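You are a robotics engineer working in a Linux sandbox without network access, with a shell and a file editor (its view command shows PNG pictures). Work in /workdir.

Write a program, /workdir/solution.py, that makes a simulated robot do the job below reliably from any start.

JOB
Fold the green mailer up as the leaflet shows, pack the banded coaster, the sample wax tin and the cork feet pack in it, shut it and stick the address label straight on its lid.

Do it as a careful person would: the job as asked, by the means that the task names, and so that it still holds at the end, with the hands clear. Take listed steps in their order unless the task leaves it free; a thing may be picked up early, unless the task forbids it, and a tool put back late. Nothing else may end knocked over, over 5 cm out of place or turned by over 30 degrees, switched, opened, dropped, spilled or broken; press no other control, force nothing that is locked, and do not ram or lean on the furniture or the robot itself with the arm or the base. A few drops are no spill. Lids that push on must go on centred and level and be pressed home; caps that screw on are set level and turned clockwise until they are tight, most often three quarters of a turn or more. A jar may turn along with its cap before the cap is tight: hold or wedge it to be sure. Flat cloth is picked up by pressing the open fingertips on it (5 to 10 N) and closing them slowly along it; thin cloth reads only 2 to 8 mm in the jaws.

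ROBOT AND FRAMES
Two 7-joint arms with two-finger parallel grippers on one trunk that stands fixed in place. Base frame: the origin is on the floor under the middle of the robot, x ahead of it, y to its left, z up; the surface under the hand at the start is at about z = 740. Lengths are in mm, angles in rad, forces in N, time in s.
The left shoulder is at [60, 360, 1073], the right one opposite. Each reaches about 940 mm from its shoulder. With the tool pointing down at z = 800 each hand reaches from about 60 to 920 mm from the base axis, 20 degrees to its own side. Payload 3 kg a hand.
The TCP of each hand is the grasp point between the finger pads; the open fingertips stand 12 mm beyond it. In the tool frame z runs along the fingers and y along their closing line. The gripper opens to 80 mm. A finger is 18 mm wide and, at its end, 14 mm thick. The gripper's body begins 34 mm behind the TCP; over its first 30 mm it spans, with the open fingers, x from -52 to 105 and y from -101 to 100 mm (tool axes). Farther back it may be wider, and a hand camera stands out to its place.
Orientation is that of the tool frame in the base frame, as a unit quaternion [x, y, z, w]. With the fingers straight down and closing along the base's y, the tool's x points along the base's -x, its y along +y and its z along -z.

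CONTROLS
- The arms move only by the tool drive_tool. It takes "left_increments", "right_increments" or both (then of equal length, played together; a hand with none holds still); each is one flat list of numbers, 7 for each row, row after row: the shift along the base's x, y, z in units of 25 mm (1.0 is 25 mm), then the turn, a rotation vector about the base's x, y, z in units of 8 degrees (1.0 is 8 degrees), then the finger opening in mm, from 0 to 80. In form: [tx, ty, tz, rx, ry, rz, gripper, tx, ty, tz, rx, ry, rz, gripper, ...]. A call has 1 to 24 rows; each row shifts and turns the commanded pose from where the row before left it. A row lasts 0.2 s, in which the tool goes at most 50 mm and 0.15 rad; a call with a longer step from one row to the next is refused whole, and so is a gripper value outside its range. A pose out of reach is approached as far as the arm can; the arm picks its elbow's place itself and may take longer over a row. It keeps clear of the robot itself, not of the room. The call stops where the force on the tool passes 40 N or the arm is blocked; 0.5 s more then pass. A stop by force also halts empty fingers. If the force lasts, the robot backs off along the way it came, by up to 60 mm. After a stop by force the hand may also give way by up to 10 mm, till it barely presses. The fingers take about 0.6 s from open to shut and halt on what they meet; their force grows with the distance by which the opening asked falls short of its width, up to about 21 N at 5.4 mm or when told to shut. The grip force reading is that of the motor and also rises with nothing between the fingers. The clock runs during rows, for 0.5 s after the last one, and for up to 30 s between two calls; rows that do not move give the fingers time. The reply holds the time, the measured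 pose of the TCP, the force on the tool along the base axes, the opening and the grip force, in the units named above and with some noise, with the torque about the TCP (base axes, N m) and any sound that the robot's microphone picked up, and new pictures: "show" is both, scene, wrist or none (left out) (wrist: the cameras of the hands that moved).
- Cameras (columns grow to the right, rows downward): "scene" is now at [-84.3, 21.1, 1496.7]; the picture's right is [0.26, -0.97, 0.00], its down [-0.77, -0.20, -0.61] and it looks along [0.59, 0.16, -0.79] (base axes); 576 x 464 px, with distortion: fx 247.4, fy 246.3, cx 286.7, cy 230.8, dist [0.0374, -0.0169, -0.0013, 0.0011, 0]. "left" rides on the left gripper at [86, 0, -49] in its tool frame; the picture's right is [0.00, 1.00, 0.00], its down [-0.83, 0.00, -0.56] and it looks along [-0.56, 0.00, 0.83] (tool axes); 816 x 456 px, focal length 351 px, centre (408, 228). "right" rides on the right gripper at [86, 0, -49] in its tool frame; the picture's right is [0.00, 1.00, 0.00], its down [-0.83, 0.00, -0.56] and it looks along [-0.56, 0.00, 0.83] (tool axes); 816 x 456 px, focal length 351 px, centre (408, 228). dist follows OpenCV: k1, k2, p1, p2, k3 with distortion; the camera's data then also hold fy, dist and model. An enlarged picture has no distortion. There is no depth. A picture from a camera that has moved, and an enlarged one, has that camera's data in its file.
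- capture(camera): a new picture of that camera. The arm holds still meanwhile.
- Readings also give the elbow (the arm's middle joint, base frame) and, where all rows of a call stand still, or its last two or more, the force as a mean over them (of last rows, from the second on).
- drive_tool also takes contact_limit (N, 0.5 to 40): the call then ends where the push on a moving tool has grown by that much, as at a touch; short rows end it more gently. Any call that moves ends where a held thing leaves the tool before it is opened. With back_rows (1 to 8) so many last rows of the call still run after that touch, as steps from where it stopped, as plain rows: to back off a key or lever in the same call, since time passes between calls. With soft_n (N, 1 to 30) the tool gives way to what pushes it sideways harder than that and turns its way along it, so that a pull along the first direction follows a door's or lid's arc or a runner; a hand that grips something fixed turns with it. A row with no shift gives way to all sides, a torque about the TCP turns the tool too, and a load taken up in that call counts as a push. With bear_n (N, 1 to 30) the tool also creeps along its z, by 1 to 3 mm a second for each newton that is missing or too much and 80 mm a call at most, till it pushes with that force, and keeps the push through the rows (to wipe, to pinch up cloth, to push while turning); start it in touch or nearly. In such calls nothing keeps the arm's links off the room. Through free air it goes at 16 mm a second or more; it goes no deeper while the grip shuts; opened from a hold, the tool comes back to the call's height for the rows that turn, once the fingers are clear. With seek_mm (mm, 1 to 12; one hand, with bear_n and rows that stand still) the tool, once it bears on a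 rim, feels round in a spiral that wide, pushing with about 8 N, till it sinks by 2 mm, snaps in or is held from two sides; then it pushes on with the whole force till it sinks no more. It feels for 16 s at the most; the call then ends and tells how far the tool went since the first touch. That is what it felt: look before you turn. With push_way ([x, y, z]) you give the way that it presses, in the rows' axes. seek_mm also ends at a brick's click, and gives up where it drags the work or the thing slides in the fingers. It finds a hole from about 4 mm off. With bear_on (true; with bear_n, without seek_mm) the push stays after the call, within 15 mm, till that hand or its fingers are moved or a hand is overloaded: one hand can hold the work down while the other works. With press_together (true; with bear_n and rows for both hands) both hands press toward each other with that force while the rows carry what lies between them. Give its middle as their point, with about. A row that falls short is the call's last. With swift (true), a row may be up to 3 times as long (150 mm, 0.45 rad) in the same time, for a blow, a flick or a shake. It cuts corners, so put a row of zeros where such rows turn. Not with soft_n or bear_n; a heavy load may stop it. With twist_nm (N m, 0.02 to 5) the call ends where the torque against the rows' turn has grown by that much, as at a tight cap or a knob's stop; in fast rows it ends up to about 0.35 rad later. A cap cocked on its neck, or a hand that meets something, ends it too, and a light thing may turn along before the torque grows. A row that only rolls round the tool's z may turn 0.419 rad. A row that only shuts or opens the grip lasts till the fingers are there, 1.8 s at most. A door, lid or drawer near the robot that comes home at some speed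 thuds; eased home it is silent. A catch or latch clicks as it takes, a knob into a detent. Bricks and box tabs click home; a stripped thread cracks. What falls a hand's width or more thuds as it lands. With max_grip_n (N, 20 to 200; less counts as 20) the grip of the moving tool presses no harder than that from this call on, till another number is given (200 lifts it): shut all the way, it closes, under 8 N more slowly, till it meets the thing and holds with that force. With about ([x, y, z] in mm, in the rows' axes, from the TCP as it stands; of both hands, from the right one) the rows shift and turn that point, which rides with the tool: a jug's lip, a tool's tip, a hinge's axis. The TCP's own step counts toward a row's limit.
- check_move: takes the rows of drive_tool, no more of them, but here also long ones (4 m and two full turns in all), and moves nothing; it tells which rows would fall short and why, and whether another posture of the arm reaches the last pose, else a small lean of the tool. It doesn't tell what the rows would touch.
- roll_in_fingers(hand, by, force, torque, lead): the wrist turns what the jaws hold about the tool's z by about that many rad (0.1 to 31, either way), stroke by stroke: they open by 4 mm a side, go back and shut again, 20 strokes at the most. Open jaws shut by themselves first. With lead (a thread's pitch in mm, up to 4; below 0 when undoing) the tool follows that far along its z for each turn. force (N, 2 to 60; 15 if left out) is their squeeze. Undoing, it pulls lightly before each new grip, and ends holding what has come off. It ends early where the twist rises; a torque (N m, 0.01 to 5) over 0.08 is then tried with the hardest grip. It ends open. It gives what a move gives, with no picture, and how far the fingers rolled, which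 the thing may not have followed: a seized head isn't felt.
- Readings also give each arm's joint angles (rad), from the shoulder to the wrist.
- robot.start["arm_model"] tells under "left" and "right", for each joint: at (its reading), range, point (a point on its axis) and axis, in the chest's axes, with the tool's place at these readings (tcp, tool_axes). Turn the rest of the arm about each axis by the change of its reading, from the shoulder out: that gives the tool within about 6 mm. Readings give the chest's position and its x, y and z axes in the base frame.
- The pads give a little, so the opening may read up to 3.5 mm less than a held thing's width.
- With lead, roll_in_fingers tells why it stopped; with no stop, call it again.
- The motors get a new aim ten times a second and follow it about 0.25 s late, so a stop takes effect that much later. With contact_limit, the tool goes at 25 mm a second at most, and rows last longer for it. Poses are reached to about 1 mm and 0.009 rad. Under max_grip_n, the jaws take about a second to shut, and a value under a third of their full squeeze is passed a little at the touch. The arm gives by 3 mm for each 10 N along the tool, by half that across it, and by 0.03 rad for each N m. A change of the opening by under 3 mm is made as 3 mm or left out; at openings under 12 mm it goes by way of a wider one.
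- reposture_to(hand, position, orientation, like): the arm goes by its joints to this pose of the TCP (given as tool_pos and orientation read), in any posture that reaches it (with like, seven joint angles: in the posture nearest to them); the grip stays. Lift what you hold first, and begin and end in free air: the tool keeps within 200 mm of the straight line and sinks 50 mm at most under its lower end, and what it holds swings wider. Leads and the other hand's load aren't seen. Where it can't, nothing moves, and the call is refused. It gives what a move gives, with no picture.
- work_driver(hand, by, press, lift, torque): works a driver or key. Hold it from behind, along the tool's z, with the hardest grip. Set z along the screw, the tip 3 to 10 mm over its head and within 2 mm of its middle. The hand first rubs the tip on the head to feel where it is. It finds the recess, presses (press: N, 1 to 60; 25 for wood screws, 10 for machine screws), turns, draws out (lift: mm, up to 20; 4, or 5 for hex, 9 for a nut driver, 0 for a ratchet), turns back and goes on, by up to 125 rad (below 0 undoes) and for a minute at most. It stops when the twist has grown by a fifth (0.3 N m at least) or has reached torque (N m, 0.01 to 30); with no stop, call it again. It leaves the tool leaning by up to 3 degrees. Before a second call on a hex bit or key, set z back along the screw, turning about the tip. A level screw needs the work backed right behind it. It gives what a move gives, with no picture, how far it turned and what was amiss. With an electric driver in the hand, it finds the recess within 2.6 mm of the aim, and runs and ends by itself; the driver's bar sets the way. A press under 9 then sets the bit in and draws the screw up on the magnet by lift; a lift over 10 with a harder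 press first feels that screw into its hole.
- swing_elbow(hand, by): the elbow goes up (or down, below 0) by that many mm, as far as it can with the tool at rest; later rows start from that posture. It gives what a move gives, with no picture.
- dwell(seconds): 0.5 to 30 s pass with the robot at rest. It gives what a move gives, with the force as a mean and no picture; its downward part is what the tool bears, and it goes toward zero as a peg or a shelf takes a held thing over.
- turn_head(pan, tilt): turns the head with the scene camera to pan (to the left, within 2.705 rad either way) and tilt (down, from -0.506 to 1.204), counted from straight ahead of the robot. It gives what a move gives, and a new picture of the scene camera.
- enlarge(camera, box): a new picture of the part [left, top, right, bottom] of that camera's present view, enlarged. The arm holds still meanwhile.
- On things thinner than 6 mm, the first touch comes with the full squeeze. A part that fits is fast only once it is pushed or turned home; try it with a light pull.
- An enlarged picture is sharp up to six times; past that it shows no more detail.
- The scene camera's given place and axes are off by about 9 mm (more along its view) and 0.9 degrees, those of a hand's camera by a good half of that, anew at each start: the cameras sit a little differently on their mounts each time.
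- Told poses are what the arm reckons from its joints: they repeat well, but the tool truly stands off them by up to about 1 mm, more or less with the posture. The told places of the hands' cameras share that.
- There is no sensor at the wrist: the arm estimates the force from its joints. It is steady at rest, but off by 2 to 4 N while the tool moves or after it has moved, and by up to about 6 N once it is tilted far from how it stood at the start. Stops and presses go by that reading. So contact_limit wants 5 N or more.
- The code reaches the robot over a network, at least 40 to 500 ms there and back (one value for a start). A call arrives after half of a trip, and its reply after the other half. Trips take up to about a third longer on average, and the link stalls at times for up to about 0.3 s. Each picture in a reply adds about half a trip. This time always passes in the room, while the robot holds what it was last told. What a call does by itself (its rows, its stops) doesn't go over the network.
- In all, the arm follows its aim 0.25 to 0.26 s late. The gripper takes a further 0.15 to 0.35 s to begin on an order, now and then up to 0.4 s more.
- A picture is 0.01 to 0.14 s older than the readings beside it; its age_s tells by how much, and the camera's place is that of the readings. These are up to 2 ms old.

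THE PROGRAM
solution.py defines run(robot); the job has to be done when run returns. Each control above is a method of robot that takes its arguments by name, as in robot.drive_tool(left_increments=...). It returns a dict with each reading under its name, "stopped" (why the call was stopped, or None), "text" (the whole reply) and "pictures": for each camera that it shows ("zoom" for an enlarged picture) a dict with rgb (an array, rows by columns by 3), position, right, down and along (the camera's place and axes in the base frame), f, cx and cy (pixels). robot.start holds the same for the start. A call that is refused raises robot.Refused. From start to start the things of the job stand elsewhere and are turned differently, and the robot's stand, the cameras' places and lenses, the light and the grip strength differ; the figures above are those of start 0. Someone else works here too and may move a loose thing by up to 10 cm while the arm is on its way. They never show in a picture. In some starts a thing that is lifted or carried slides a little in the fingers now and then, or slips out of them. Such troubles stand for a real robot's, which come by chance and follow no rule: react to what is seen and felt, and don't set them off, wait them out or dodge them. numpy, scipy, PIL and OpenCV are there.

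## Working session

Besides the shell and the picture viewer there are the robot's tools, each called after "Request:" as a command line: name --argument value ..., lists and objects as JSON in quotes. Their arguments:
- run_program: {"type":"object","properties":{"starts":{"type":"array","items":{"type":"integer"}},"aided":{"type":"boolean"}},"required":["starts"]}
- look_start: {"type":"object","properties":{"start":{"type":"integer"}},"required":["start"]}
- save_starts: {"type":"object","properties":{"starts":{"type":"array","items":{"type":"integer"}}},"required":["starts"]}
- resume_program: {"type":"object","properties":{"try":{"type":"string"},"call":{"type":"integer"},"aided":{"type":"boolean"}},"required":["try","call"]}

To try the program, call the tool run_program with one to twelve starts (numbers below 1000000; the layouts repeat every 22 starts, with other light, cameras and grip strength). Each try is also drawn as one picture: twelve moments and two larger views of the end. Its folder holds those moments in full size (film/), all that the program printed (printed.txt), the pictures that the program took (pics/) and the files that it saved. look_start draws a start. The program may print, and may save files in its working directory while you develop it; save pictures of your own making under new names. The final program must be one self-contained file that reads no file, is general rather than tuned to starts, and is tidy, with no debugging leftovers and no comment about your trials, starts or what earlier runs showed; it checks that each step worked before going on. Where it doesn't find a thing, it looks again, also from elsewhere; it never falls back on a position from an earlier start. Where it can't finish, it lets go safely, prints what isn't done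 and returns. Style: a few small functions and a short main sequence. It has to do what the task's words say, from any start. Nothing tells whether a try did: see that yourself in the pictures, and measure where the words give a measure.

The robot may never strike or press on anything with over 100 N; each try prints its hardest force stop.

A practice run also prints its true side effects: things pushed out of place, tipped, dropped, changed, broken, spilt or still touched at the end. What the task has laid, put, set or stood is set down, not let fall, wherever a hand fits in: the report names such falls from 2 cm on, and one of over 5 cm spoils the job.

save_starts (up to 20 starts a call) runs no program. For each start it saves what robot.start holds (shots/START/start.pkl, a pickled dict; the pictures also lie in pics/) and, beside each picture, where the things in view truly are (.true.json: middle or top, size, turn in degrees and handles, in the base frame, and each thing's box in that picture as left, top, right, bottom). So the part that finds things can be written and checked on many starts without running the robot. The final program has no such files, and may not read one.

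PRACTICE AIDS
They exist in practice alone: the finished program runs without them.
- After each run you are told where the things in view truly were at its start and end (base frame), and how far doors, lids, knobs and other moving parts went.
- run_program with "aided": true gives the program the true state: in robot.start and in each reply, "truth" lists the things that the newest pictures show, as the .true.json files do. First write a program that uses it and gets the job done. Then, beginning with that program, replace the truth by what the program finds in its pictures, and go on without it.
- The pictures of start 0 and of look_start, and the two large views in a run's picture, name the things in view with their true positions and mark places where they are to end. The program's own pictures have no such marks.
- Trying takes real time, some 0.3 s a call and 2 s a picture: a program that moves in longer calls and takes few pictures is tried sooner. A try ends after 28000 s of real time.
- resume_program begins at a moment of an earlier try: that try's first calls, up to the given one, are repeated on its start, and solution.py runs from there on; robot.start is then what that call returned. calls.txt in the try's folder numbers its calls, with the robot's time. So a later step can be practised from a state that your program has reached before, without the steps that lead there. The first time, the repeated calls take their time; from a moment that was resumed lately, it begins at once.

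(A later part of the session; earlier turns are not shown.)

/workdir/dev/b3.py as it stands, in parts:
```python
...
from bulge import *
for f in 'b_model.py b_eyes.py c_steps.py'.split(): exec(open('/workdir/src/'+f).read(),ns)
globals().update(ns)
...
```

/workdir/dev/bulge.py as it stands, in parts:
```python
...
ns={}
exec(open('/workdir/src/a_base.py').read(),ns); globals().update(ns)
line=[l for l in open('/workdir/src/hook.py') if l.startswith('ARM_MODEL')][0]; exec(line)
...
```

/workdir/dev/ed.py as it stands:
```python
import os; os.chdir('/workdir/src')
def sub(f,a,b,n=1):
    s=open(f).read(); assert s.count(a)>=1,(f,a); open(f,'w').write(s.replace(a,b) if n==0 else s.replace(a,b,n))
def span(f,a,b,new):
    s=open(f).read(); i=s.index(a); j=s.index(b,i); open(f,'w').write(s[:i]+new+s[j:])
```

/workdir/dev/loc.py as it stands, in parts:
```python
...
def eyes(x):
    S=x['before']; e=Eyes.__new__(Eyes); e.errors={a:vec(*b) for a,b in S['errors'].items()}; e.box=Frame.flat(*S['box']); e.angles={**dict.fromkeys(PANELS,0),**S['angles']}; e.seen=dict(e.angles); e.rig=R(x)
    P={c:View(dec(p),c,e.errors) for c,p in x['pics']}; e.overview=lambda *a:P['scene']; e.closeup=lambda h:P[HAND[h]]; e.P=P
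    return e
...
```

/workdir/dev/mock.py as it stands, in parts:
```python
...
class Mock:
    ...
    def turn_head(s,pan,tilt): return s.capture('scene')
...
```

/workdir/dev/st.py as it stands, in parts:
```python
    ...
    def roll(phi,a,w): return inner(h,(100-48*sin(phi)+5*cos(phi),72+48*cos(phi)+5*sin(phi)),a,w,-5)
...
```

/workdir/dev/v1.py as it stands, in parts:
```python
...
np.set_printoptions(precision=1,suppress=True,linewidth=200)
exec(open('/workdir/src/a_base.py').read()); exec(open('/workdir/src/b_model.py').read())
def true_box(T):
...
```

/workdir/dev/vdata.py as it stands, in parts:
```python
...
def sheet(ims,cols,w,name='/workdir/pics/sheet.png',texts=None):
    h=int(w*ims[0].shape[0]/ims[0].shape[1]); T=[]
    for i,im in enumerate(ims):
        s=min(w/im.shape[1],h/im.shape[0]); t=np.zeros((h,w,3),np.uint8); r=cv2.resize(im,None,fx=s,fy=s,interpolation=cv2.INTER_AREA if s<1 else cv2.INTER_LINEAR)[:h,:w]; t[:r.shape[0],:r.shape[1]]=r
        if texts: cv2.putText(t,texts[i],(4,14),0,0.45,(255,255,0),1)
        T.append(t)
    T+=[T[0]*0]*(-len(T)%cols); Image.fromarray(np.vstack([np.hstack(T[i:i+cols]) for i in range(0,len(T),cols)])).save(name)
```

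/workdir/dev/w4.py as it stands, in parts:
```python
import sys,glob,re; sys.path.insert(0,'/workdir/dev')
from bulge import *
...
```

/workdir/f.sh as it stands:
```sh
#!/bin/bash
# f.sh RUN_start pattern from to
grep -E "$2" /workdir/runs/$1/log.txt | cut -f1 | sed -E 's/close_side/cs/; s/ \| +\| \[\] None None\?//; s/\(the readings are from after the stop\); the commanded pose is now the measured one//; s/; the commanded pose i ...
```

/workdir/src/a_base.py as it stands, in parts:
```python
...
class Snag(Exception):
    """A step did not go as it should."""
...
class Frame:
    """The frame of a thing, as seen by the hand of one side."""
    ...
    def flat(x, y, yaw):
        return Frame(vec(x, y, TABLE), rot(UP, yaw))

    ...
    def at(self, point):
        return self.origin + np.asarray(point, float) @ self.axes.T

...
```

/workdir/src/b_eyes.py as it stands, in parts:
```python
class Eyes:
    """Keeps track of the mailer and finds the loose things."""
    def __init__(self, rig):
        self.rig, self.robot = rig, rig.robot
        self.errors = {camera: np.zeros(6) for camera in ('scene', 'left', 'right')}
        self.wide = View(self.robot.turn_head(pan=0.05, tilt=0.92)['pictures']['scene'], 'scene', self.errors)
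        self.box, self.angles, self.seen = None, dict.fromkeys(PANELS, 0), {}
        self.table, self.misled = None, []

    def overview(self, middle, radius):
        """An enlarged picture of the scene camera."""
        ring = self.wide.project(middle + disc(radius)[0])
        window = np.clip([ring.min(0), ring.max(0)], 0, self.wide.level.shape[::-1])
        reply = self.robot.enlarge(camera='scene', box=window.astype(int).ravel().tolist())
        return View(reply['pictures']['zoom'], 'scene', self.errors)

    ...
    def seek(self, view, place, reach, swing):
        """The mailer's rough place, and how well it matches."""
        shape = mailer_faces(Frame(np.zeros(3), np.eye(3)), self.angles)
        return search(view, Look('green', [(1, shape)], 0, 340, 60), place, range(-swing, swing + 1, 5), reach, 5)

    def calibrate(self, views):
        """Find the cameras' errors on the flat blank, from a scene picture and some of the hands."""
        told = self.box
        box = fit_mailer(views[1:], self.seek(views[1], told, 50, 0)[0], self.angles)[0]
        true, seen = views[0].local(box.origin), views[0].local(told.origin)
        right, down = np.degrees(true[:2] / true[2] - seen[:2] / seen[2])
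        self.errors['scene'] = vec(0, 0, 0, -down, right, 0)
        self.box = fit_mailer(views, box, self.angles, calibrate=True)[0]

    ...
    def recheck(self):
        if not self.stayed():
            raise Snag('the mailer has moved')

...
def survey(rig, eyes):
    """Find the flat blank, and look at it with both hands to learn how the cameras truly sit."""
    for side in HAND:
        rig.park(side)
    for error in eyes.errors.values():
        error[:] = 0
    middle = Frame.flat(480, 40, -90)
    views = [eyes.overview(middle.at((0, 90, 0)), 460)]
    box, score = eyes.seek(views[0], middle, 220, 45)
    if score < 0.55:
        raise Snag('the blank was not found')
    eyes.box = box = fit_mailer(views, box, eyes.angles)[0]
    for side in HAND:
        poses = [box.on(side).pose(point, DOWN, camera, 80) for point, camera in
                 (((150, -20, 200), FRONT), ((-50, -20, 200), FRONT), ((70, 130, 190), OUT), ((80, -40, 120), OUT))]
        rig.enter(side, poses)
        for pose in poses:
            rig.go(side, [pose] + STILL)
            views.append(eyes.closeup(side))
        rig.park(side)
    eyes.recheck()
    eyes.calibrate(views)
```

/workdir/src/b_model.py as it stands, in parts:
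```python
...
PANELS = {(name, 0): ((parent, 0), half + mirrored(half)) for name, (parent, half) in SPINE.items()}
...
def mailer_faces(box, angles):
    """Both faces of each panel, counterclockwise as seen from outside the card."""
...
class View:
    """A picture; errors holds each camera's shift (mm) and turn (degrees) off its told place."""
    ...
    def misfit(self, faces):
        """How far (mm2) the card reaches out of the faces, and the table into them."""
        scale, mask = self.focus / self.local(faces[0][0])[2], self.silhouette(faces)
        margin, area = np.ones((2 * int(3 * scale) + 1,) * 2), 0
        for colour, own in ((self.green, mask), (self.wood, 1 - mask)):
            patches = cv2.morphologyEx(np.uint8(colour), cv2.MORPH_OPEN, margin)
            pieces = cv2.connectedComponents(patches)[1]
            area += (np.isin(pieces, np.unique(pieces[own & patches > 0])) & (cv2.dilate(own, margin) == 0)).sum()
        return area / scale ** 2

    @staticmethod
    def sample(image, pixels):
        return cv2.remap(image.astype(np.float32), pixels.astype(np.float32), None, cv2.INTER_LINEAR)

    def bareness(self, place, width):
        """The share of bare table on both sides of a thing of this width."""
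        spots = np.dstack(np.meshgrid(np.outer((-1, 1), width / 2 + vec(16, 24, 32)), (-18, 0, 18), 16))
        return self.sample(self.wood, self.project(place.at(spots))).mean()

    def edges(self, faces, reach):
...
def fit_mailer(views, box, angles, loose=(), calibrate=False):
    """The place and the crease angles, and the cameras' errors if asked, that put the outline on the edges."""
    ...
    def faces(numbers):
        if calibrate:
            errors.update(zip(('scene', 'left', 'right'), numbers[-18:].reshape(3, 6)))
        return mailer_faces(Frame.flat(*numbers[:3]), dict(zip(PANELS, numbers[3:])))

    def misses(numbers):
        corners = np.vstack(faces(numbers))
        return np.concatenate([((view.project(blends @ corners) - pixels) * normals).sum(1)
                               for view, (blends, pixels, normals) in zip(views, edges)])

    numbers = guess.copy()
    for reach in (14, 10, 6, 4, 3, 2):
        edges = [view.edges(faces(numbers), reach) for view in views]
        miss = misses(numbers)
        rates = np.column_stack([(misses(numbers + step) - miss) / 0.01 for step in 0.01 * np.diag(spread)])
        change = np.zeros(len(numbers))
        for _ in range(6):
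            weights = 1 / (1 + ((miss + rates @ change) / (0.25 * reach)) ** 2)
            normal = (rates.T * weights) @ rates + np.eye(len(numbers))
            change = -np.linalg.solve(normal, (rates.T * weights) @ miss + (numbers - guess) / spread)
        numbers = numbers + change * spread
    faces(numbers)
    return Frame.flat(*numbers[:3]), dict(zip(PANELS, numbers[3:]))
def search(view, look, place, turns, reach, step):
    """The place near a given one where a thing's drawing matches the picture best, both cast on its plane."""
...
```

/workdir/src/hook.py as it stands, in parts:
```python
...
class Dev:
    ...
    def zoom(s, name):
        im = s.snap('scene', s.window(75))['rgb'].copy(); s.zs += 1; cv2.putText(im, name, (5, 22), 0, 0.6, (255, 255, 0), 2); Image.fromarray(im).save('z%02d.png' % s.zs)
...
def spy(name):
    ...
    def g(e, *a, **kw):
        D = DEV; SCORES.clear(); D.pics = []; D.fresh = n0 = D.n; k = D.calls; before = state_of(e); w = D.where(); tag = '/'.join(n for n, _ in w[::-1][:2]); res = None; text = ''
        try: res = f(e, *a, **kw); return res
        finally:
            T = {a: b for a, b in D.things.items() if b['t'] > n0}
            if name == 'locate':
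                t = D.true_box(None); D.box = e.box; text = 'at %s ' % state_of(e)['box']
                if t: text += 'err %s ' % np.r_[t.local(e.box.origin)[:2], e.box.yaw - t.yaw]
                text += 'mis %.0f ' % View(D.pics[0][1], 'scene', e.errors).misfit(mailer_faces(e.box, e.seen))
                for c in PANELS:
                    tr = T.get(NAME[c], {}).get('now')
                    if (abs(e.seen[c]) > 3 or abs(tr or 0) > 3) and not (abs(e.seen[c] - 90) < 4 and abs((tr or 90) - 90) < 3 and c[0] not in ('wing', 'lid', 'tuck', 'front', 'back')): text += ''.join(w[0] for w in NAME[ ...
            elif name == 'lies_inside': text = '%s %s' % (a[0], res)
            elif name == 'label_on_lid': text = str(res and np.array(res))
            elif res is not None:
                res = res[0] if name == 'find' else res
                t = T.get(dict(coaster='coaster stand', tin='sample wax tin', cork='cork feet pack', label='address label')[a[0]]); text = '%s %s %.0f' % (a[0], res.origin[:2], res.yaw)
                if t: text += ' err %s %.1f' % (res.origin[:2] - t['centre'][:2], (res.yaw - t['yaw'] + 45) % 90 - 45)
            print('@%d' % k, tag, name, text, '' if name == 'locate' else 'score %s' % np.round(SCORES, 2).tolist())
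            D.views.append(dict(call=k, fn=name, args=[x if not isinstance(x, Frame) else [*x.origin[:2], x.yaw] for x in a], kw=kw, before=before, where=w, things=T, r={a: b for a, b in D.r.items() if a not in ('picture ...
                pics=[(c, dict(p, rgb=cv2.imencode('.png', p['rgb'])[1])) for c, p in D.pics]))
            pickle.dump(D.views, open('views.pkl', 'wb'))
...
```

View /workdir/pics/sheet.png

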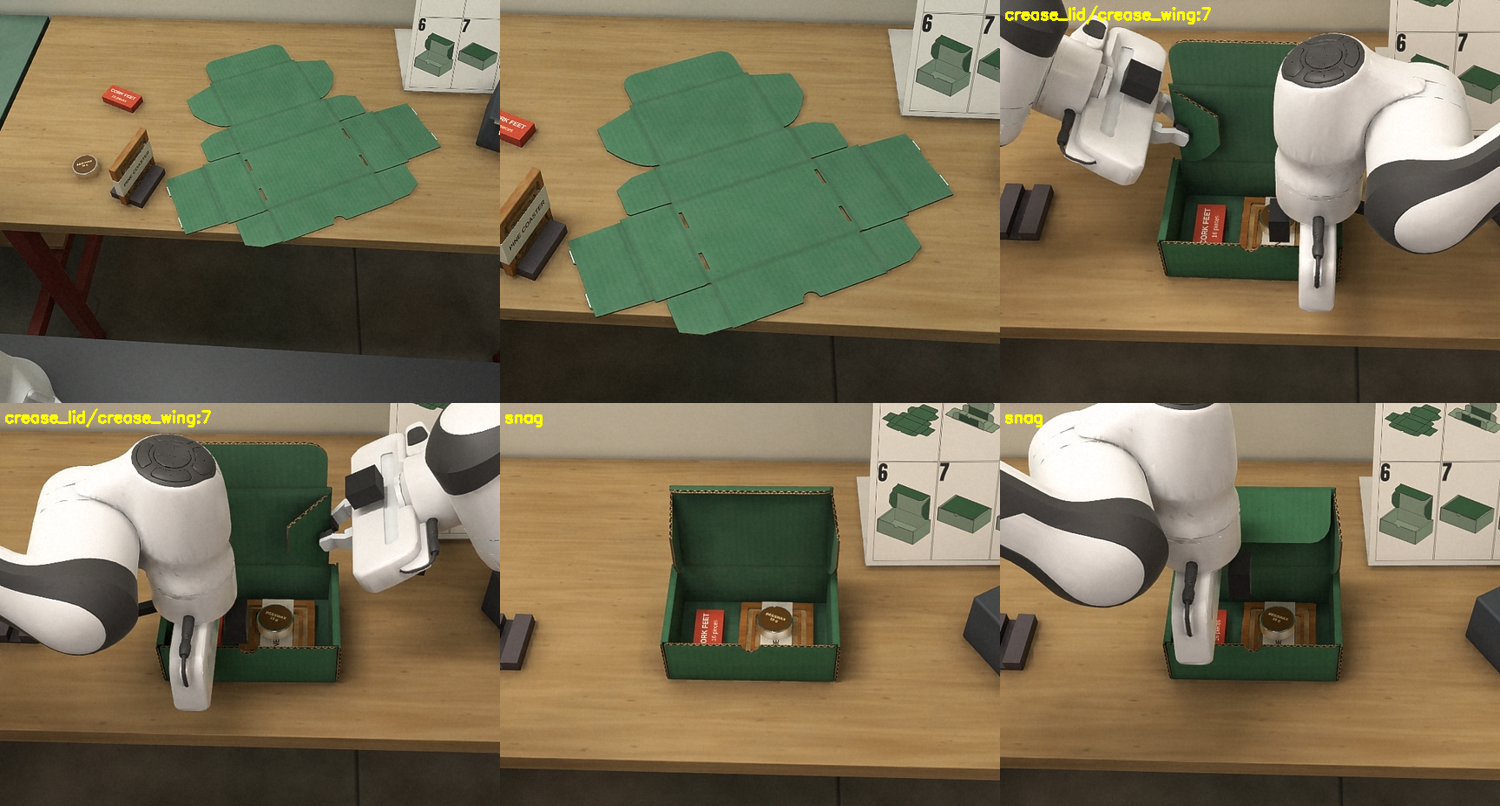

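```bash
cd /workdir; grep -n "np.zeros(18)" -B3 -A4 src/b_model.py; for d in runs/148* runs/152* runs/153*; do l=$(grep -E '^@[0-9]+ crease_lid locate.*TF' $d/log.txt | head -1 | grep -o -E '(TF|[LR]LW)=[0-9]+' | tr '\n' ' '); [ -n "$l" ] && echo -n "${d##*start}: $l g$(grep -E 'crease_wing:6' $d/log.txt | head -2 | cut -f1 | grep -o -E ' [0-9.]+/[0-9]+' | tr -d '\n') | "; done; echo; ./f.sh 153_start249 'crease_wing|crease_tuck' 355 380; grep '^STEP 1 ' runs/153*/log.txt | grep -o -E "start[0-9]+|'scene': [^]]*" | paste - -
```

```text
237-    play = [0.01 if calibrate else 2 if key in loose else 0.8 if angles[key] else 0.4 for key in PANELS]
238-    spread = np.r_[10, 10, 3, play]
239-    if calibrate:
240:        guess = np.r_[guess, np.zeros(18)]
241-        spread = np.r_[spread, 3, 3, 6, 0.3, 0.3, 0.3, [1.5, 1.5, 4, 0.15, 0.15, 0.15] * 2]
242-
243-    def faces(numbers):
244-        if calibrate:
12: TF=54 LLW=87 RLW=91  g | 13: TF=56 LLW=89 RLW=88  g | 14: TF=55 LLW=89 RLW=87  g | 16: TF=55 LLW=91 RLW=88  g | 17: TF=55 LLW=89 RLW=90  g | 18: TF=55 LLW=88 RLW=90  g | 19: TF=55 LLW=93 RLW=89  g | 20: TF=55 LLW=89 RLW=90  g | 21: TF=54 LLW=90 RLW=87  g | 228: TF=56 LLW=87 RLW=87  g 69.8/0 2.8/24 2.8/25 70.5/0 | 232: TF=53 LLW=88 RLW=88  g 70.2/1 2.9/19 2.9/18 69.9/1 | 233: TF=55 LLW=90 RLW=90  g 70.4/0 2.7/21 2.7/22 70.4/0 | 234: TF=54 LLW=88 RLW=87  g 69.9/0 2.7/24 2.7/24 70.0/0 | 235: TF=55 LLW=88 RLW=88  g 70.0/0 2.7/19 2.7/19 69.7/0 | 236: TF=55 LLW=87 RLW=88  g 70.1/0 2.9/21 2.6/21 69.8/0 | 237: TF=54 LLW=90 RLW=91  g 70.4/1 2.6/22 2.4/23 70.2/1 | 239: TF=55 LLW=91 RLW=89  g 70.1/0 2.7/20 2.8/20 70.3/0 | 242: TF=56 LLW=90 RLW=91  g 70.0/0 2.3/35 2.6/35 70.0/0 | 243: TF=56 LLW=93 RLW=90  g 70.2/0 2.4/37 2.7/37 69.9/1 | 244: TF=54 LLW=90 RLW=89  g 70.7/1 2.7/39 2.7/39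 69.9/0 | 246: TF=56 LLW=88 RLW=89  g 69.8/0 2.8/22 2.8/23 70.4/1 | 247: TF=56 LLW=88 RLW=91  g 69.8/1 2.6/29 2.6/29 70.1/0 | 248: TF=55 LLW=91 RLW=89  g 69.9/1 2.7/39 2.7/39 69.9/1 | 249: TF=54 LLW=93 RLW=83  g 70.1/0 2.6/20 2.9/20 70.3/0 | 251: TF=55 LLW=89 RLW=88  g 70.3/0 2.6/27 2.6/27 70.6/0 | 252: TF=53 LLW=90 RLW=87  g 70.0/0 2.8/21 2.8/21 70.4/0 | 253: TF=53 LLW=92 RLW=89  g 69.9/0 2.7/40 2.7/40 69.7/0 | 260: TF=54 LLW=89 RLW=88  g 70.0/0 2.6/27 2.7/27 70.6/0 | 
~364 crease_lid/crease_wing:5  L [ 0 -1  1] 2.9/20 R [ 1 -1 -1] 35.5/0 
~365 crease_lid/crease_wing:5  L [ 1 -1  1] 2.9/21 R [ 1  1 -1] 19.7/0 
~366 crease_lid/crease_wing:6  L [-1  1  1] 2.9/20 R [ 3 -1 -2] 70.3/0 
#367 NOTE crease_lid/crease_wing:7 ['stopped in row 8 (right hand): the held thing left the tool']
#367 crease_lid/crease_wing:7 L [ 0 -1  0] 2.9/20 R [ 1 -1 -1] 12.5/2 
~370 crease_lid/crease_wing:7  L [ 0 -2  0] 2.9/20 R [ 3  1 -1] 12.7/2 
~372 crease_lid/crease_wing:9  L [ 0 -1  0] 2.9/19 R [ 0 -1 -3] 69.4/0 
~373 crease_lid/crease_tuck:2  L [ 0 -1  0] 2.9/20 R [-2  0 -3] 69.4/0 
~374 crease_lid/crease_tuck:2  L [1 0 0] 2.9/20 R [ 0  0 -2] 69.4/0 
~375 crease_lid/crease_tuck:2  L [ 0 -1  0] 2.9/20 R [1 0 0] 40.3/0 
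~376 crease_lid/crease_tuck:3  L [ 1 -1  0] 2.9/20 R [ 2 -2  1] 40.3/0 
~377 crease_lid/crease_tuck:4  L [ 0 -1  0] 2.9/20 R [ 2 -2  0] 2.9/20 
~378 crease_lid/crease_tuck:5  L [1 2 1] 2.9/20 R [-1 -3  0] 2.9/20 
~380 crease_lid/crease_tuck:7  L [0 0 1] 2.9/20 R [ 1  0 -3] 50.2/0 
start242	'scene': [-3.374, 7.149, 4.107, -0.694, 0.057, -0.505
start243	'scene': [2.961, 2.794, -14.121, -0.448, -0.121, -0.777
start244	'scene': [-0.676, -8.97, 10.383, 0.299, 0.064, 0.019
start246	'scene': [1.223, 6.041, 19.278, -0.52, -0.292, -0.247
start247	'scene': [1.646, 1.0, 3.686, -0.073, -0.002, 0.239
start248	'scene': [2.913, -4.237, 2.065, 0.502, 0.628, -0.014
start249	'scene': [-4.197, 5.444, 10.621, -0.412, -0.102, 1.085
start251	'scene': [3.705, 1.229, -6.83, -0.245, 0.377, -0.24
start252	'scene': [-7.702, 5.644, -4.12, 0.483, -0.448, 0.465
start253	'scene': [0.915, 0.658, 11.345, 1.3, 0.301, -0.093
start260	'scene': [-2.076, -2.207, 6.125, -0.317, -0.493, -0.297
```

```bash
cd /workdir; ls runs/153_start245/pics/*.png | wc -l; ls runs/153_start245/pics/*.png | sed 's/.*\///' | head -16 | tr '\n' ' '; echo; ls runs/153_start253/pics/*.png | sed 's/.*\///' | head -16 | tr '\n' ' '; cat runs/153_start245/pics/007_zoom.json | head -c 600; echo; ls dev; cat dev/vdata.py
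```

```text
54
000_left.png 000_right.png 000_scene.png 001_scene.png 007_zoom.png 012_left.png 014_left.png 017_left.png 019_left.png 027_right.png 029_right.png 032_right.png 034_right.png 038_zoom.png 045_zoom.png 050_left.png 
000_left.png 000_right.png 000_scene.png 001_scene.png 008_zoom.png 013_left.png 015_left.png 018_left.png 020_left.png 028_right.png 030_right.png 033_right.png 035_right.png 039_zoom.png 040_zoom.png 041_zoom.png {"position": [-82.0, 4.3, 1496.3], "right": [0.0515, -0.9987, 0.0001], "down": [-0.795, -0.041, -0.6052], "along": [0.6044, 0.0311, -0.7961], "f": 604.9, "cx": 291.3, "cy": 205.6, "age_s": 0.053}
arm.py
b3.py
bulge.py
bulge2.py
cal.py
data.py
e1.py
e2.py
e3.py
e4.py
e5.py
e6.py
ed.py
env.py
env2.py
f1.py
f2.py
f3.py
f4.py
f5.py
g1.py
g2.py
g3.py
geo.py
h1.py
h2.py
i1.py
i2.py
i3.py
i4.py
i5.py
i6.py
i7.py
i8.py
j1.py
j2.py
j3.py
k0.py
k1.py
k2.py
k3.py
k4.py
k5.py
k6.py
k7.py
k8.py
k9.py
kin.py
l2.sh
last.sh
lay.py
lb.py
ld.py
lib0.py
lib1.py
loc.py
look.py
m1.py
m2.py
m3.py
m4.py
m5.py
m6.py
m7.py
mk.sh
mock.py
n1.py
n2.py
n3.py
n4.py
pin.py
pk.py
pl.py
plan.py
pp.py
q1.py
q2.py
rect.py
reg.py
rp.py
sheet.py
st.py
survey.py
sw.py
t1.py
t2.py
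things.py
unused.py
v1.py
v2.py
v3.py
v4.py
v5.py
v6.py
v7.py
v8.py
v9.py
vdata.py
vs.py
w1.py
w2.py
w3.py
w4.py
w5.py
import pickle,glob,numpy as np,cv2
from PIL import Image
def views(pat):
    out=[]
    for f in sorted(glob.glob('/workdir/runs/%s/views.pkl'%pat)):
        for x in pickle.load(open(f,'rb')): x['run']=f.split('/')[3]; out.append(x)
    return out
def dec(p): return dict(p,rgb=cv2.imdecode(p['rgb'],1))
def sheet(ims,cols,w,name='/workdir/pics/sheet.png',texts=None):
    h=int(w*ims[0].shape[0]/ims[0].shape[1]); T=[]
    for i,im in enumerate(ims):
        s=min(w/im.shape[1],h/im.shape[0]); t=np.zeros((h,w,3),np.uint8); r=cv2.resize(im,None,fx=s,fy=s,interpolation=cv2.INTER_AREA if s<1 else cv2.INTER_LINEAR)[:h,:w]; t[:r.shape[0],:r.shape[1]]=r
        if texts: cv2.putText(t,texts[i],(4,14),0,0.45,(255,255,0),1)
        T.append(t)
    T+=[T[0]*0]*(-len(T)%cols); Image.fromarray(np.vstack([np.hstack(T[i:i+cols]) for i in range(0,len(T),cols)])).save(name)
```

```bash
cd /workdir; python3 - <<'E'
import sys; sys.path.insert(0,'/workdir/dev')
from ed import sub
M='/workdir/src/b_model.py'; Y='/workdir/src/b_eyes.py'
sub(M,"""    if calibrate:
        guess = np.r_[guess, np.zeros(18)]
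        spread = np.r_[spread, 3, 3, 6, 0.3, 0.3, 0.3, [1.5, 1.5, 4, 0.15, 0.15, 0.15] * 2]
""","""    numbers = guess.copy()
    if calibrate:
        numbers, guess = np.concatenate([guess, *errors.values()]), np.r_[guess, np.zeros(18)]
        spread = np.r_[spread, 3, 3, 6, 0.3, 0.3, 0.3, [1.5, 1.5, 4, 0.15, 0.15, 0.15] * 2]
""")
sub(M,"""    numbers = guess.copy()
    for reach in""","""    for reach in""")
sub(M,"errors.update(zip(('scene', 'left', 'right'), numbers[-18:].reshape(3, 6)))","errors.update(zip(errors, numbers[-18:].reshape(3, 6)))")
sub(M,'''    @staticmethod
    def sample(''','''    def differs(self, other):
        """Whether the card has moved between this picture and another of the same view."""
        swapped = np.uint8(self.green & other.wood | self.wood & other.green)
        return cv2.erode(swapped, np.ones((2, 2))).sum() > 30

    @staticmethod
    def sample(''')
sub(Y,"self.seek(views[1], told, 50, 0)[0]","self.seek(views[1], told, 75, 0)[0]")
sub(Y,"""    for error in eyes.errors.values():
        error[:] = 0
    middle = Frame.flat(480, 40, -90)
    views = [eyes.overview(middle.at((0, 90, 0)), 460)]
""","""    eyes.forget()
    middle = Frame.flat(480, 40, -90)
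    views = [eyes.overview(middle.at((0, 90, 0)), 460)]
""")
sub(Y,"""    eyes.recheck()
    eyes.calibrate(views)
""","""    if views[0].differs(eyes.overview(middle.at((0, 90, 0)), 460)):
        raise Snag('the blank has moved')
    eyes.calibrate(views)
    eyes.recheck()
""")
sub(Y,"""        self.errors = {camera: np.zeros(6) for camera in ('scene', 'left', 'right')}
        self.wide = View(self.robot.turn_head(pan=0.05, tilt=0.92)['pictures']['scene'], 'scene', self.errors)
        self.box, self.angles, self.seen = None, dict.fromkeys(PANELS, 0), {}
        self.table, self.misled = None, []
""","""        self.errors, self.table, self.misled = {}, None, []
        self.wide = View(self.robot.turn_head(pan=0.05, tilt=0.92)['pictures']['scene'], 'scene', self.errors)
        self.forget()

    def forget(self):
        self.errors.update({camera: np.zeros(6) for camera in ('scene', 'left', 'right')})
        self.box, self.angles, self.seen = None, dict.fromkeys(PANELS, 0), {}
""")
E
cat > dev/x1.py <<'E'
"""offline survey test on the saved pictures; argv: run pattern, extra error scale"""
import sys,glob,json,os,re,numpy as np
from PIL import Image
exec(''.join(open('/workdir/src/'+f).read() for f in ('a_base.py','b_model.py','b_eyes.py')))
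np.set_printoptions(precision=1,suppress=True,linewidth=200)
def load(f): return dict(json.load(open(f[:-4]+'.json')),rgb=np.array(Image.open(f).convert('RGB')))
extra=float(sys.argv[2]); rnd=np.random.default_rng(1)
for d in sorted(glob.glob('/workdir/runs/'+sys.argv[1])):
    fs=sorted(glob.glob(d+'/pics/*.png'))[4:14]; P=[load(f) for f in fs]
    sh,tu=rnd.normal(size=3)*(5,5,10)*extra,rnd.normal(size=3)*0.52*extra
    for p in (P[0],P[9]):
        A=np.column_stack([p['right'],p['down'],p['along']]); p['position']=p['position']+A@sh; A=A@Rotation.from_rotvec(tu,degrees=True).as_matrix(); p['right'],p['down'],p['along']=A.T
    e=Eyes.__new__(Eyes); e.errors={}; e.forget()
    V=[View(p,re.search(r'_(\w+)\.png',f[-14:])[1].replace('zoom','scene'),e.errors) for p,f in zip(P,fs)]
    box,score=e.seek(V[0],Frame.flat(480,40,-90),220,45); e.box=told=fit_mailer(V[:1],box,e.angles)[0]
    e.calibrate(V[:9])
    old=[l for l in open(d+'/log.txt') if l.startswith('STEP 1 ')]; ob=eval(old[0].split('\t')[1])['box'] if old else [497,-46,-65]
    print(d[-12:],'%.2f'%score,'told',told.origin[:2]-e.box.origin[:2],'vs old',np.r_[e.box.origin[:2],e.box.yaw]-ob,e.errors['scene'],'mis %.0f'%V[9].misfit(mailer_faces(e.box,e.angles)),'hands',[int(v.misfit(mailer_faces(e.box,e.angles))) for v in V[1:9:4]],flush=True)
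E
(OMP_NUM_THREADS=1 python3 dev/x1.py '153*' 0 > /tmp/a.txt &  OMP_NUM_THREADS=1 python3 dev/x1.py '152*' 1.5 > /tmp/b.txt; wait); cat /tmp/a.txt /tmp/b.txt
```

```text
153_start242 0.88 told [24.4  5.2] vs old [0. 0. 0.] [-3.4  7.2  4.2 -0.7  0.1 -0.5] mis 0 hands [0, 0]
153_start243 0.87 told [14.6  3.2] vs old [-0.  0. -0.] [  3.    2.7 -14.1  -0.5  -0.1  -0.8] mis 0 hands [0, 0]
153_start244 0.82 told [-17.3  -0.6] vs old [-0.  0. -0.] [-0.8 -8.9 10.4  0.3  0.1  0. ] mis 0 hands [0, 0]
153_start245 0.80 told [ 40.6 -25.9] vs old [-0.  -0.1  0.3] [-0.6 10.8 13.9 -1.  -0.8 -0.1] mis 0 hands [0, 0]
153_start246 0.82 told [14.1 -7.3] vs old [0. 0. 0.] [ 1.2  6.1 19.3 -0.5 -0.3 -0.2] mis 0 hands [0, 0]
153_start247 0.83 told [3.3 1.5] vs old [-0.  0.  0.] [ 1.6  1.1  3.7 -0.1 -0.   0.2] mis 0 hands [0, 0]
153_start248 0.84 told [-15.   12.4] vs old [ 0. -0.  0.] [ 2.9 -4.3  2.1  0.5  0.6 -0. ] mis 0 hands [0, 0]
153_start249 0.81 told [14.5 -3. ] vs old [ 0.  0. -0.] [-4.1  5.6 10.6 -0.4 -0.1  1.1] mis 0 hands [0, 0]
153_start251 0.90 told [ 6.8 10.7] vs old [-0.  0.  0.] [ 3.7  1.3 -6.8 -0.2  0.4 -0.2] mis 0 hands [0, 0]
153_start252 0.78 told [ -1.8 -15.5] vs old [ 0.  0. -0.] [-7.7  5.6 -4.1  0.5 -0.4  0.5] mis 0 hands [0, 0]
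153_start253 0.81 told [-27.4   6.2] vs old [-0. -0.  0.] [ 1.   0.7 11.3  1.3  0.3 -0.1] mis 0 hands [0, 0]
153_start260 0.89 told [  5.6 -10.7] vs old [-0.  0.  0.] [-2.  -2.3  6.2 -0.3 -0.5 -0.3] mis 0 hands [0, 0]
152_start226 0.73 told [-33.2 -16.6] vs old [ 0. -0. -0.] [-7.5 -9.6  2.2  1.3 -0.7 -0.9] mis 0 hands [0, 0]
152_start228 0.84 told [3.3 1. ] vs old [-0.  0. -0.] [  0.6  -2.7 -11.   -0.3   0.   -0.7] mis 0 hands [0, 0]
152_start232 0.78 told [ 17.4 -12.5] vs old [ 0.1  0.2 -0.1] [-1.8  6.1 29.3 -0.6 -0.3 -0.1] mis 0 hands [0, 0]
152_start233 0.85 told [19.9  8. ] vs old [-0.  0. -0.] [ 7.5  3.5 15.5 -0.5 -0.2 -1.7] mis 0 hands [0, 0]
152_start234 0.83 told [2.9 9.6] vs old [ 0.   0.1 -0.1] [11.8  9.5 -1.4  0.4 -0.1  0.6] mis 0 hands [0, 0]
152_start235 0.68 told [ 58.4 -17.8] vs old [ 0.  -0.1  0. ] [-6.4  8.7 12.3 -1.9 -0.5 -1.1] mis 0 hands [0, 0]
152_start236 0.86 told [17.6 18.8] vs old [0. 0. 0.] [ 4.7 11.2 -0.6 -0.3  0.8  0.6] mis 0 hands [0, 0]
152_start237 0.89 told [24.4 -7.4] vs old [ 0. -0.  0.] [-1.1  3.8 -1.1 -0.9 -0.4 -0. ] mis 0 hands [0, 0]
152_start238 0.70 told [-45. -18.] vs old [-0. -0.  0.] [ -4.8 -16.9   6.2   1.2  -0.8   0.3] mis 0 hands [0, 0]
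152_start239 0.86 told [ 2.1 13.8] vs old [ 0. -0.  0.] [ 0.6  1.9 -9.8  0.1  0.8  1. ] mis 0 hands [0, 0]
152_start240 0.82 told [-21.  10.] vs old [-0. -0.  0.] [-1.  -4.6 13.5  0.7  0.7  0.4] mis 0 hands [0, 0]
152_start241 0.89 told [ -6.8 -33.8] vs old [-0. -0.  0.] [-8.3 -8.1 16.1 -0.1 -1.3 -0.2] mis 0 hands [0, 0]
```

```bash
cd /workdir; grep -c 'NOTE crease_lid/crease_wing' runs/152*/log.txt runs/153*/log.txt | sed -E 's/runs.15._start//; s/.log.txt//' | tr '\n' ' '; echo; for d in runs/153*; do echo "${d##*start}: $(grep -E '^~[0-9]+ crease_lid/crease_wing:7' $d/log.txt | cut -f1 | sed -E 's/.*wing:7//' | tr '\n' '|') $(grep -E '^@[0-9]+ crease_lid locate' $d/log.txt | grep -o -E 'at \[[^]]*\]' | tail -2 | tr '\n' ' ')"; done; ./f.sh 153_start249 . 380 434 | grep -v '^@' | cut -c1-90 | head -50; python3 - <<'E'
import sys,glob,json,numpy as np
from PIL import Image
exec(''.join(open('/workdir/src/'+f).read() for f in ('a_base.py','b_model.py','b_eyes.py')))
def load(f): return dict(json.load(open(f[:-4]+'.json')),rgb=np.array(Image.open(f).convert('RGB')))
fs=sorted(glob.glob('/workdir/runs/153_start245/pics/*zoom.png')); P=[load(f) for f in fs]; P=[p for p in P if p['f']==P[0]['f']]; print(len(P))
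E={'scene':np.zeros(6)}; V=[View(p,'scene',E) for p in P]
def n(a,b): return int(cv2.erode(np.uint8(a.green & b.wood | a.wood & b.green), np.ones((2, 2))).sum())
print([n(V[0],v) for v in V[1:]], [n(V[0],View(dict(P[1],rgb=np.roll(P[1]['rgb'],k,1)),'scene',E)) for k in (1,2,3,4,6)], P[0]['f']/950)
E
```

```text
226:0 228:0 232:1 233:0 234:0 235:0 236:0 237:2 238:0 239:1 240:0 241:0 242:1 243:0 244:1 245:0 246:0 247:1 248:0 249:2 251:1 252:1 253:1 260:0 
242:   L [-5  1  2] 12.5/3 R [4 0 2] 2.3/35 |  L [-3  0  0] 2.6/35 R [2 0 1] 11.6/3 | at [452.02, 171.65, -102.24] at [497.88, 104.2, -88.56] 
243:   L [-1  0  3] 10.8/3 R [ 4 -1  0] 2.4/37 |  L [ 0 -2  1] 2.7/37 R [3 3 2] 11.7/2 | at [388.54, 40.24, -93.67] at [521.54, 68.71, -90.21] 
244:   L [-2  1 -3] 11.8/2 R [4 0 0] 2.7/39 |  L [-4 -2  0] 2.7/39 R [ 5 -1 -3] 12.2/2 | at [443.95, 51.59, -89.65] at [498.42, 12.46, -89.7] 
245:  
246:   L [-3  1 -2] 12.8/4 R [ 2 -1 -2] 2.8/23 |  L [-1 -1  0] 2.8/23 R [6 1 0] 12.8/3 | at [385.64, 36.31, -89.82] at [518.07, 45.9, -90.15] 
247:   L [-4  1 -4] 12.8/2 R [2 0 0] 2.6/29 |  L [-1  1  0] 2.6/29 R [ 2  1 -2] 12.2/2 | at [484.11, -46.57, -89.75] at [483.39, -44.96, -89.2] 
248:   L [-1  4  1] 11.8/2 R [1 0 0] 2.7/39 |  L [-1  0  0] 2.7/39 R [0 1 0] 11.8/2 | at [382.85, 40.38, -89.43] at [486.25, 20.14, -90.46] 
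249:   L [-2 -2  1] 10.8/3 R [ 3 -1  0] 2.6/20 |  L [ 0 -2  0] 2.9/20 R [ 3  1 -1] 12.7/2 |  L [-1  0  1] 2.9/20 R [ 2  0 -2] 12.5/3 |  L [-2 -1  1] 2.9/20 R [ 2  0 -1] 12.5/2 |  L [-1 -1  2] 2.9/20 R [ 2  0 -2] 12.5/3 | at [538.72, 94.48, -94.12] at [548.13, 111.2, -98.24] 
251:   L [-1  0  2] 12.7/2 R [ 2 -1 -1] 2.6/27 |  L [-1 -1  0] 2.6/27 R [ 2  0 -1] 12.5/2 | at [453.28, 38.83, -89.88] at [495.74, 9.14, -89.99] 
252:   L [-3  2  2] 12.0/3 R [ 3 -1  2] 2.8/21 |  L [-4  0  0] 2.8/21 R [-1 -1  2] 13.2/3 | at [511.83, -19.74, -90.1] at [515.41, -20.31, -90.45] 
253:   L [-5  1  4] 10.8/2 R [ 3 -3  0] 2.7/40 |  L [-3  1  0] 2.7/40 R [ 1 -4  2] 11.1/3 | at [522.71, -26.55, -89.49] at [526.24, -26.44, -90.24] 
260:   L [-1 -1 -1] 12.2/3 R [ 3 -3 -1] 2.6/27 |  L [-3  1 -1] 2.7/27 R [2 0 0] 12.6/2 | at [486.35, 85.52, -89.84] at [529.73, 55.74, -90.02] 
~380 crease_lid/crease_tuck:7  L [0 0 1] 2.9/20 R [ 1  0 -3] 50.2/0 
~381 crease_lid:13  L [ 0 -1  1] 2.9/20 R [ 0  0 -3] 50.2/0 
~382 crease_lid:13  L [ 0 -1  1] 2.9/20 R [ 0 -1 -1] 50.2/0 
~383 crease_lid/shift_mailer:4  L [ 1 -2  1] 2.9/20 R [ 1  0 -1] 50.2/0 
~384 crease_lid:16  L [ 0 -2  1] 35.8/0 R [ 1  0 -1] 50.2/0 
~385 crease_lid:17  L [0 1 0] 35.8/0 R [1 0 0] 50.2/0 
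~386 crease_lid:18  L [0 1 0] 35.8/0 R [ 1 -1  0] 50.2/0 
~387 crease_lid:18  L [1 0 3] 35.8/0 R [3 0 0] 50.2/0 
SNAG 389 the wing is not folded far enough L [1 0 3] 35.8/0 R [3 0 0] 50.2/0
Trouble: the wing is not folded far enough
~392 let_go:14  L [1 0 3] 35.8/0 R [3 0 0] 50.2/0 
~393 let_go:14  L [1 0 3] 35.8/0 R [3 0 0] 50.2/0 
~395 crease_lid/hold_front:2  L [0 1 0] 35.8/0 R [2 0 0] 50.2/0 
~396 crease_lid/hold_front:2  L [ 0 -1  6] 49.9/0 R [2 0 1] 50.2/0 
SNAG 399 the mailer has moved L [ 0 -1  6] 49.9/0 R [2 0 1] 50.2/0
Trouble: the mailer has moved
~402 let_go:11  L [-1  1  1] 63.8/0 R [ 2 -1  0] 50.2/0 
~403 let_go:12  L [0 0 0] 63.8/0 R [2 0 0] 50.2/0 
~404 let_go:14  L [2 1 2] 63.8/0 R [ 1 -1  0] 50.2/0 
~405 let_go:14  L [1 1 2] 63.8/0 R [ 1 -1  0] 50.2/0 
~407 crease_lid/hold_front:2  L [ 0 -1  1] 63.8/0 R [ 1 -1  1] 50.2/0 
~408 crease_lid/hold_front:2  L [-1 -1  5] 49.9/0 R [ 1 -1  1] 50.2/0 
~411 crease_lid/hold_front:4  L [0 0 2] 49.9/0 R [ 1 -1  1] 50.2/0 
~412 crease_lid/hold_front:5  L [0 0 2] 2.6/20 R [ 1 -1  1] 50.2/0 
~415 crease_lid/crease_wing:5  L [0 0 2] 2.9/20 R [ 1  0 -1] 50.2/0 
~416 crease_lid/crease_wing:5  L [-4 -3 15] 2.9/20 R [ 1 -1  1] 20.2/0 
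~417 crease_lid/crease_wing:6  L [1 1 2] 2.9/20 R [ 1 -1 -1] 70.6/0 
~418 crease_lid/crease_wing:7  L [-1  0  1] 2.9/20 R [ 2  0 -2] 12.5/3 
~420 crease_lid/crease_wing:9  L [1 0 1] 2.9/20 R [ 0 -1 -1] 69.8/0 
~421 crease_lid/crease_tuck:2  L [2 0 1] 2.9/20 R [ 0  1 -2] 69.8/0 
~422 crease_lid/crease_tuck:2  L [2 0 1] 2.9/20 R [ 1 -2 -1] 69.8/0 
~423 crease_lid/crease_tuck:2  L [2 0 1] 2.9/20 R [ 1 -1  0] 39.8/0 
~424 crease_lid/crease_tuck:3  L [ 2 -1  1] 2.9/20 R [ 2 -1 -1] 39.8/0 
~425 crease_lid/crease_tuck:4  L [2 0 1] 2.9/20 R [ 2 -2  0] 0.0/16 
SNAG 426 the right hand has missed the card L [2 0 1] 2.9/20 R [ 2 -2  0] 0.0/16
Trouble: the right hand has missed the card
~429 let_go:11  L [1 0 1] 16.8/0 R [ 2 -2  0] 0.0/15 
~430 let_go:12  L [1 0 0] 16.8/0 R [ 2 -2  0] 0.0/16 
~431 let_go:11  L [1 0 1] 16.8/0 R [ 0 -1 -1] 13.9/0 
~432 let_go:12  L [0 0 1] 16.8/0 R [ 0  0 -1] 13.9/0 
~433 let_go:14  L [2 1 0] 16.8/0 R [1 0 0] 13.9/0 
~434 let_go:14  L [0 0 1] 16.8/0 R [ 0 -1 -2] 13.9/0 
5
[0, 0, 0, 0] [0, 0, 6, 154, 768] 0.6367368421052632
```

```bash
cd /workdir; ./f.sh 153_start253 . 40 60 110; echo; ./f.sh 153_start242 . 68 76 110; echo;  ./f.sh 153_start248 . 108 135 110; echo; ./f.sh 153_start248 . 500 520 110; python3 - <<'E'
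from PIL import Image
import glob
fs=sorted(glob.glob('runs/153_start253/z*.png'))[:1]+sorted(glob.glob('runs/153_start248/z*.png'))
import re
print(fs)
z=sorted(glob.glob('runs/153_start248/z*.png')); fs=[fs[0],z[0],z[-2]]
sh=Image.new('RGB',(1500,403))
for i,f in enumerate(fs): sh.paste(Image.open(f).resize((500,403)),(500*(i%3),403*(i//3)))
sh.save('pics/sheet.png')
E
```

```text
~43 raise_walls/raise_back:6  L [-1  1 -1] 0.0/26 R [ 0 -1  1] 69.9/0 
~44 raise_walls/raise_back:6  L [-1  1  2] 0.0/26 R [ 0 -2  1] 69.9/0 
~45 raise_walls/raise_back:6  L [-8 -7 28] 0.0/26 R [ 0 -2  1] 69.9/0 
~46 raise_walls/raise_back:6  L [-8 -7 28] 0.0/26 R [ 0 -2  0] 69.9/0 
~47 raise_walls/raise_back:6  L [-8 -6 27] 0.0/26 R [ 0 -2  0] 69.9/0 
~48 raise_walls/raise_back:6  L [-8 -6 28] 0.0/26 R [ 3 -3  7] 69.9/0 
~49 raise_walls/raise_back:6  L [-7 -6 27] 0.0/26 R [  1 -16   7] 70.5/2 
~50 raise_walls/raise_back:6  L [-8 -6 27] 0.0/26 R [  4 -20   8] 70.7/4 
~51 raise_walls/raise_back:6  L [-7 -5 27] 0.0/26 R [  4 -24   9] 71.0/4 
~52 raise_walls/raise_back:6  L [-7 -5 26] 0.0/26 R [  4 -27   9] 71.3/5 
~53 raise_walls/raise_back:6  L [-7 -5 26] 0.0/26 R [  4 -29  10] 71.3/6 
~54 raise_walls/raise_back:6  L [-7 -5 26] 0.0/26 R [  5 -32  10] 71.6/6 
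#55 NOTE raise_walls/raise_back:6 ['stopped in row 4 (left hand): FORCE at 40 N ']
#55 raise_walls/raise_back:6 L [-2  1  1] 0.0/26 R [ 1 -2  2] 70.5/0 
SNAG 58  in row 4 (left hand): FORCE at 40 N  L [-2  1  1] 0.0/26 R [ 1 -2  2] 70.5/0
Trouble:  in row 4 (left hand): FORCE at 40 N 

~68 raise_walls/raise_back:6  L [-3  3 28] 0.0/28 R [-1 -3  2] 2.6/35 
~69 raise_walls/raise_back:6  L [-3  3 28] 0.0/28 R [-2 -1  3] 2.6/35 
~70 raise_walls/raise_back:6  L [-3  3 28] 0.0/27 R [-1  0  0] 15.5/0 
~71 raise_walls/raise_back:6  L [-3  1 26] 0.0/27 R [-3 10  0] 3.6/35 
#72 NOTE raise_walls/raise_back:6 ['stopped in row 2 (left hand): FORCE at 40 N ']
#72 raise_walls/raise_back:6 L [-2  1  2] 0.0/0 R [-2  2  1] 2.6/35 
~75 raise_walls/raise_back:6  L [-3  0  6] 0.0/0 R [-2  2  1] 2.6/35 
~76 raise_walls/raise_back:6  L [-2  1  0] 0.0/0 R [-1  1  1] 2.6/35 

~108 raise_walls/raise_back:6  L [-1  5 28] 0.0/29 R [ 5 -4 16] 3.4/39 
~109 raise_walls/raise_back:6  L [0 7 9] 0.0/29 R [ 5 -4 17] 3.4/39 
~110 raise_walls/raise_back:6  L [0 2 0] 0.0/29 R [ 3 -4 17] 3.4/39 
~111 raise_walls/raise_back:8  L [0 1 0] 0.0/29 R [-3 -1 15] 3.4/39 
~112 raise_walls/raise_back:8  L [0 1 0] 0.0/29 R [-2 -1 14] 3.4/39 
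~113 raise_walls/raise_back:8  L [1 2 2] 0.0/29 R [-2 -1 14] 3.4/39 
~114 raise_walls/raise_back:8  L [ 1 -9 28] 0.0/29 R [-3  0 13] 3.4/40 
~115 raise_walls/raise_back:8  L [-1 -3 28] 0.0/29 R [12 -2 25] 2.7/39 
~116 raise_walls/raise_back:8  L [-1 -3 28] 0.0/29 R [6 4 8] 2.7/39 
~117 raise_walls/raise_back:8  L [-1  3  9] 0.0/29 R [ 5  3 11] 2.7/39 
~118 raise_walls/raise_back:8  L [-1  1  1] 0.0/29 R [ 2  4 13] 2.7/39 
~119 raise_walls/raise_back:8  L [-1  1  0] 0.0/29 R [-3  3  7] 2.7/39 
~120 raise_walls/raise_back:8  L [-1  1  0] 0.0/29 R [-2  5 10] 2.7/39 
#121 NOTE raise_walls/raise_back:8 ['stopped in row 18 (right hand): FORCE at 42 N ']
#121 raise_walls/raise_back:8 L [-2  1  0] 0.0/29 R [-1  1 -3] 2.7/39 
SNAG 124  in row 18 (right hand): FORCE at 42 N  L [-2  1  0] 0.0/29 R [-1  1 -3] 2.7/39
Trouble:  in row 18 (right hand): FORCE at 42 N 
~127 let_go:11  L [1 2 0] 14.1/0 R [-1  2 -3] 2.7/39 
~128 let_go:12  L [-1  2  0] 14.1/0 R [-1  3 -2] 2.7/39 
~129 let_go:11  L [0 2 1] 14.1/0 R [ 0  0 -2] 16.7/0 
~130 let_go:12  L [0 2 1] 14.1/0 R [-1  2 -1] 16.7/0 
~131 let_go:14  L [0 1 1] 14.1/0 R [-1  3 -2] 16.7/0 
~132 let_go:14  L [0 1 0] 14.1/0 R [-1  1 -1] 16.7/0 
@132  locate at [428.76, 63.46, -89.92] mis 0 B=72 FW=8  
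@134 raise_walls find coaster [440.8 390.5] -78 score [0.81]
@135 raise_walls find tin [310.5 279.7] -90 score [0.76]

~500 stick_label/lay_label:3  L [1 2 0] 0.4/39 R [ 0  0 -1] 60.4/0 
@500 stick_label/lay_label locate at [486.35, 19.18, -89.78] mis 0 FW=91 BW=91 L=91 TF=89 LLW=91 RLW=89  
~503 stick_label/lay_label:4  L [1 3 0] 0.4/39 R [-2  0  0] 60.4/0 
~504 stick_label/lay_label:5  L [0 2 4] 0.4/39 R [-1  0 -1] 60.4/0 
~505 stick_label/lay_label:6  L [1 2 4] 0.4/39 R [-2  0  2] 60.4/0 
~506 stick_label/lay_label:6  L [1 2 6] 0.4/39 R [-2  0 -1] 0.0/30 
~507 stick_label/lay_label:7  L [1 2 4] 0.4/39 R [-1 -2  7] 0.0/30 
#508 NOTE stick_label/lay_label:8 ['stopped in row 1 (right hand): FORCE at 40 N ']
#508 stick_label/lay_label:8 L [2 2 1] 6.8/0 R [-2 -1 -1] 0.0/0 
SNAG 511  in row 1 (right hand): FORCE at 40 N  L [2 2 1] 6.8/0 R [-2 -1 -1] 0.0/0
Trouble:  in row 1 (right hand): FORCE at 40 N 
~514 let_go:11  L [ 2  3 -1] 20.5/0 R [-3 -1  2] 0.0/0 
~515 let_go:12  L [ 1  2 -1] 20.5/0 R [-2  1  4] 0.0/0 
~516 let_go:11  L [ 1  2 -1] 20.5/0 R [-2  0 -1] 14.1/0 
~517 let_go:12  L [1 2 0] 20.5/0 R [-3  1 -1] 14.1/0 
~518 let_go:14  L [1 1 0] 20.5/0 R [ 0 -1 -1] 14.1/0 
~519 let_go:14  L [0 1 0] 20.5/0 R [-1  1 -2] 14.1/0 
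@519  locate at [487.5, 19.64, -92.21] mis 0 FW=87 BW=89 L=91 TF=89 LLW=91 RLW=89  
@520 stick_label locate at [487.43, 19.48, -92.22] mis 0 FW=87 BW=89 L=91 TF=89 LLW=91 RLW=89  
@520 stick_label label_on_lid [0.  6.8 1. ] score [0.8]
['runs/153_start253/z01.png', 'runs/153_start248/z01.png', 'runs/153_start248/z02.png', 'runs/153_start248/z03.png', 'runs/153_start248/z04.png']
```

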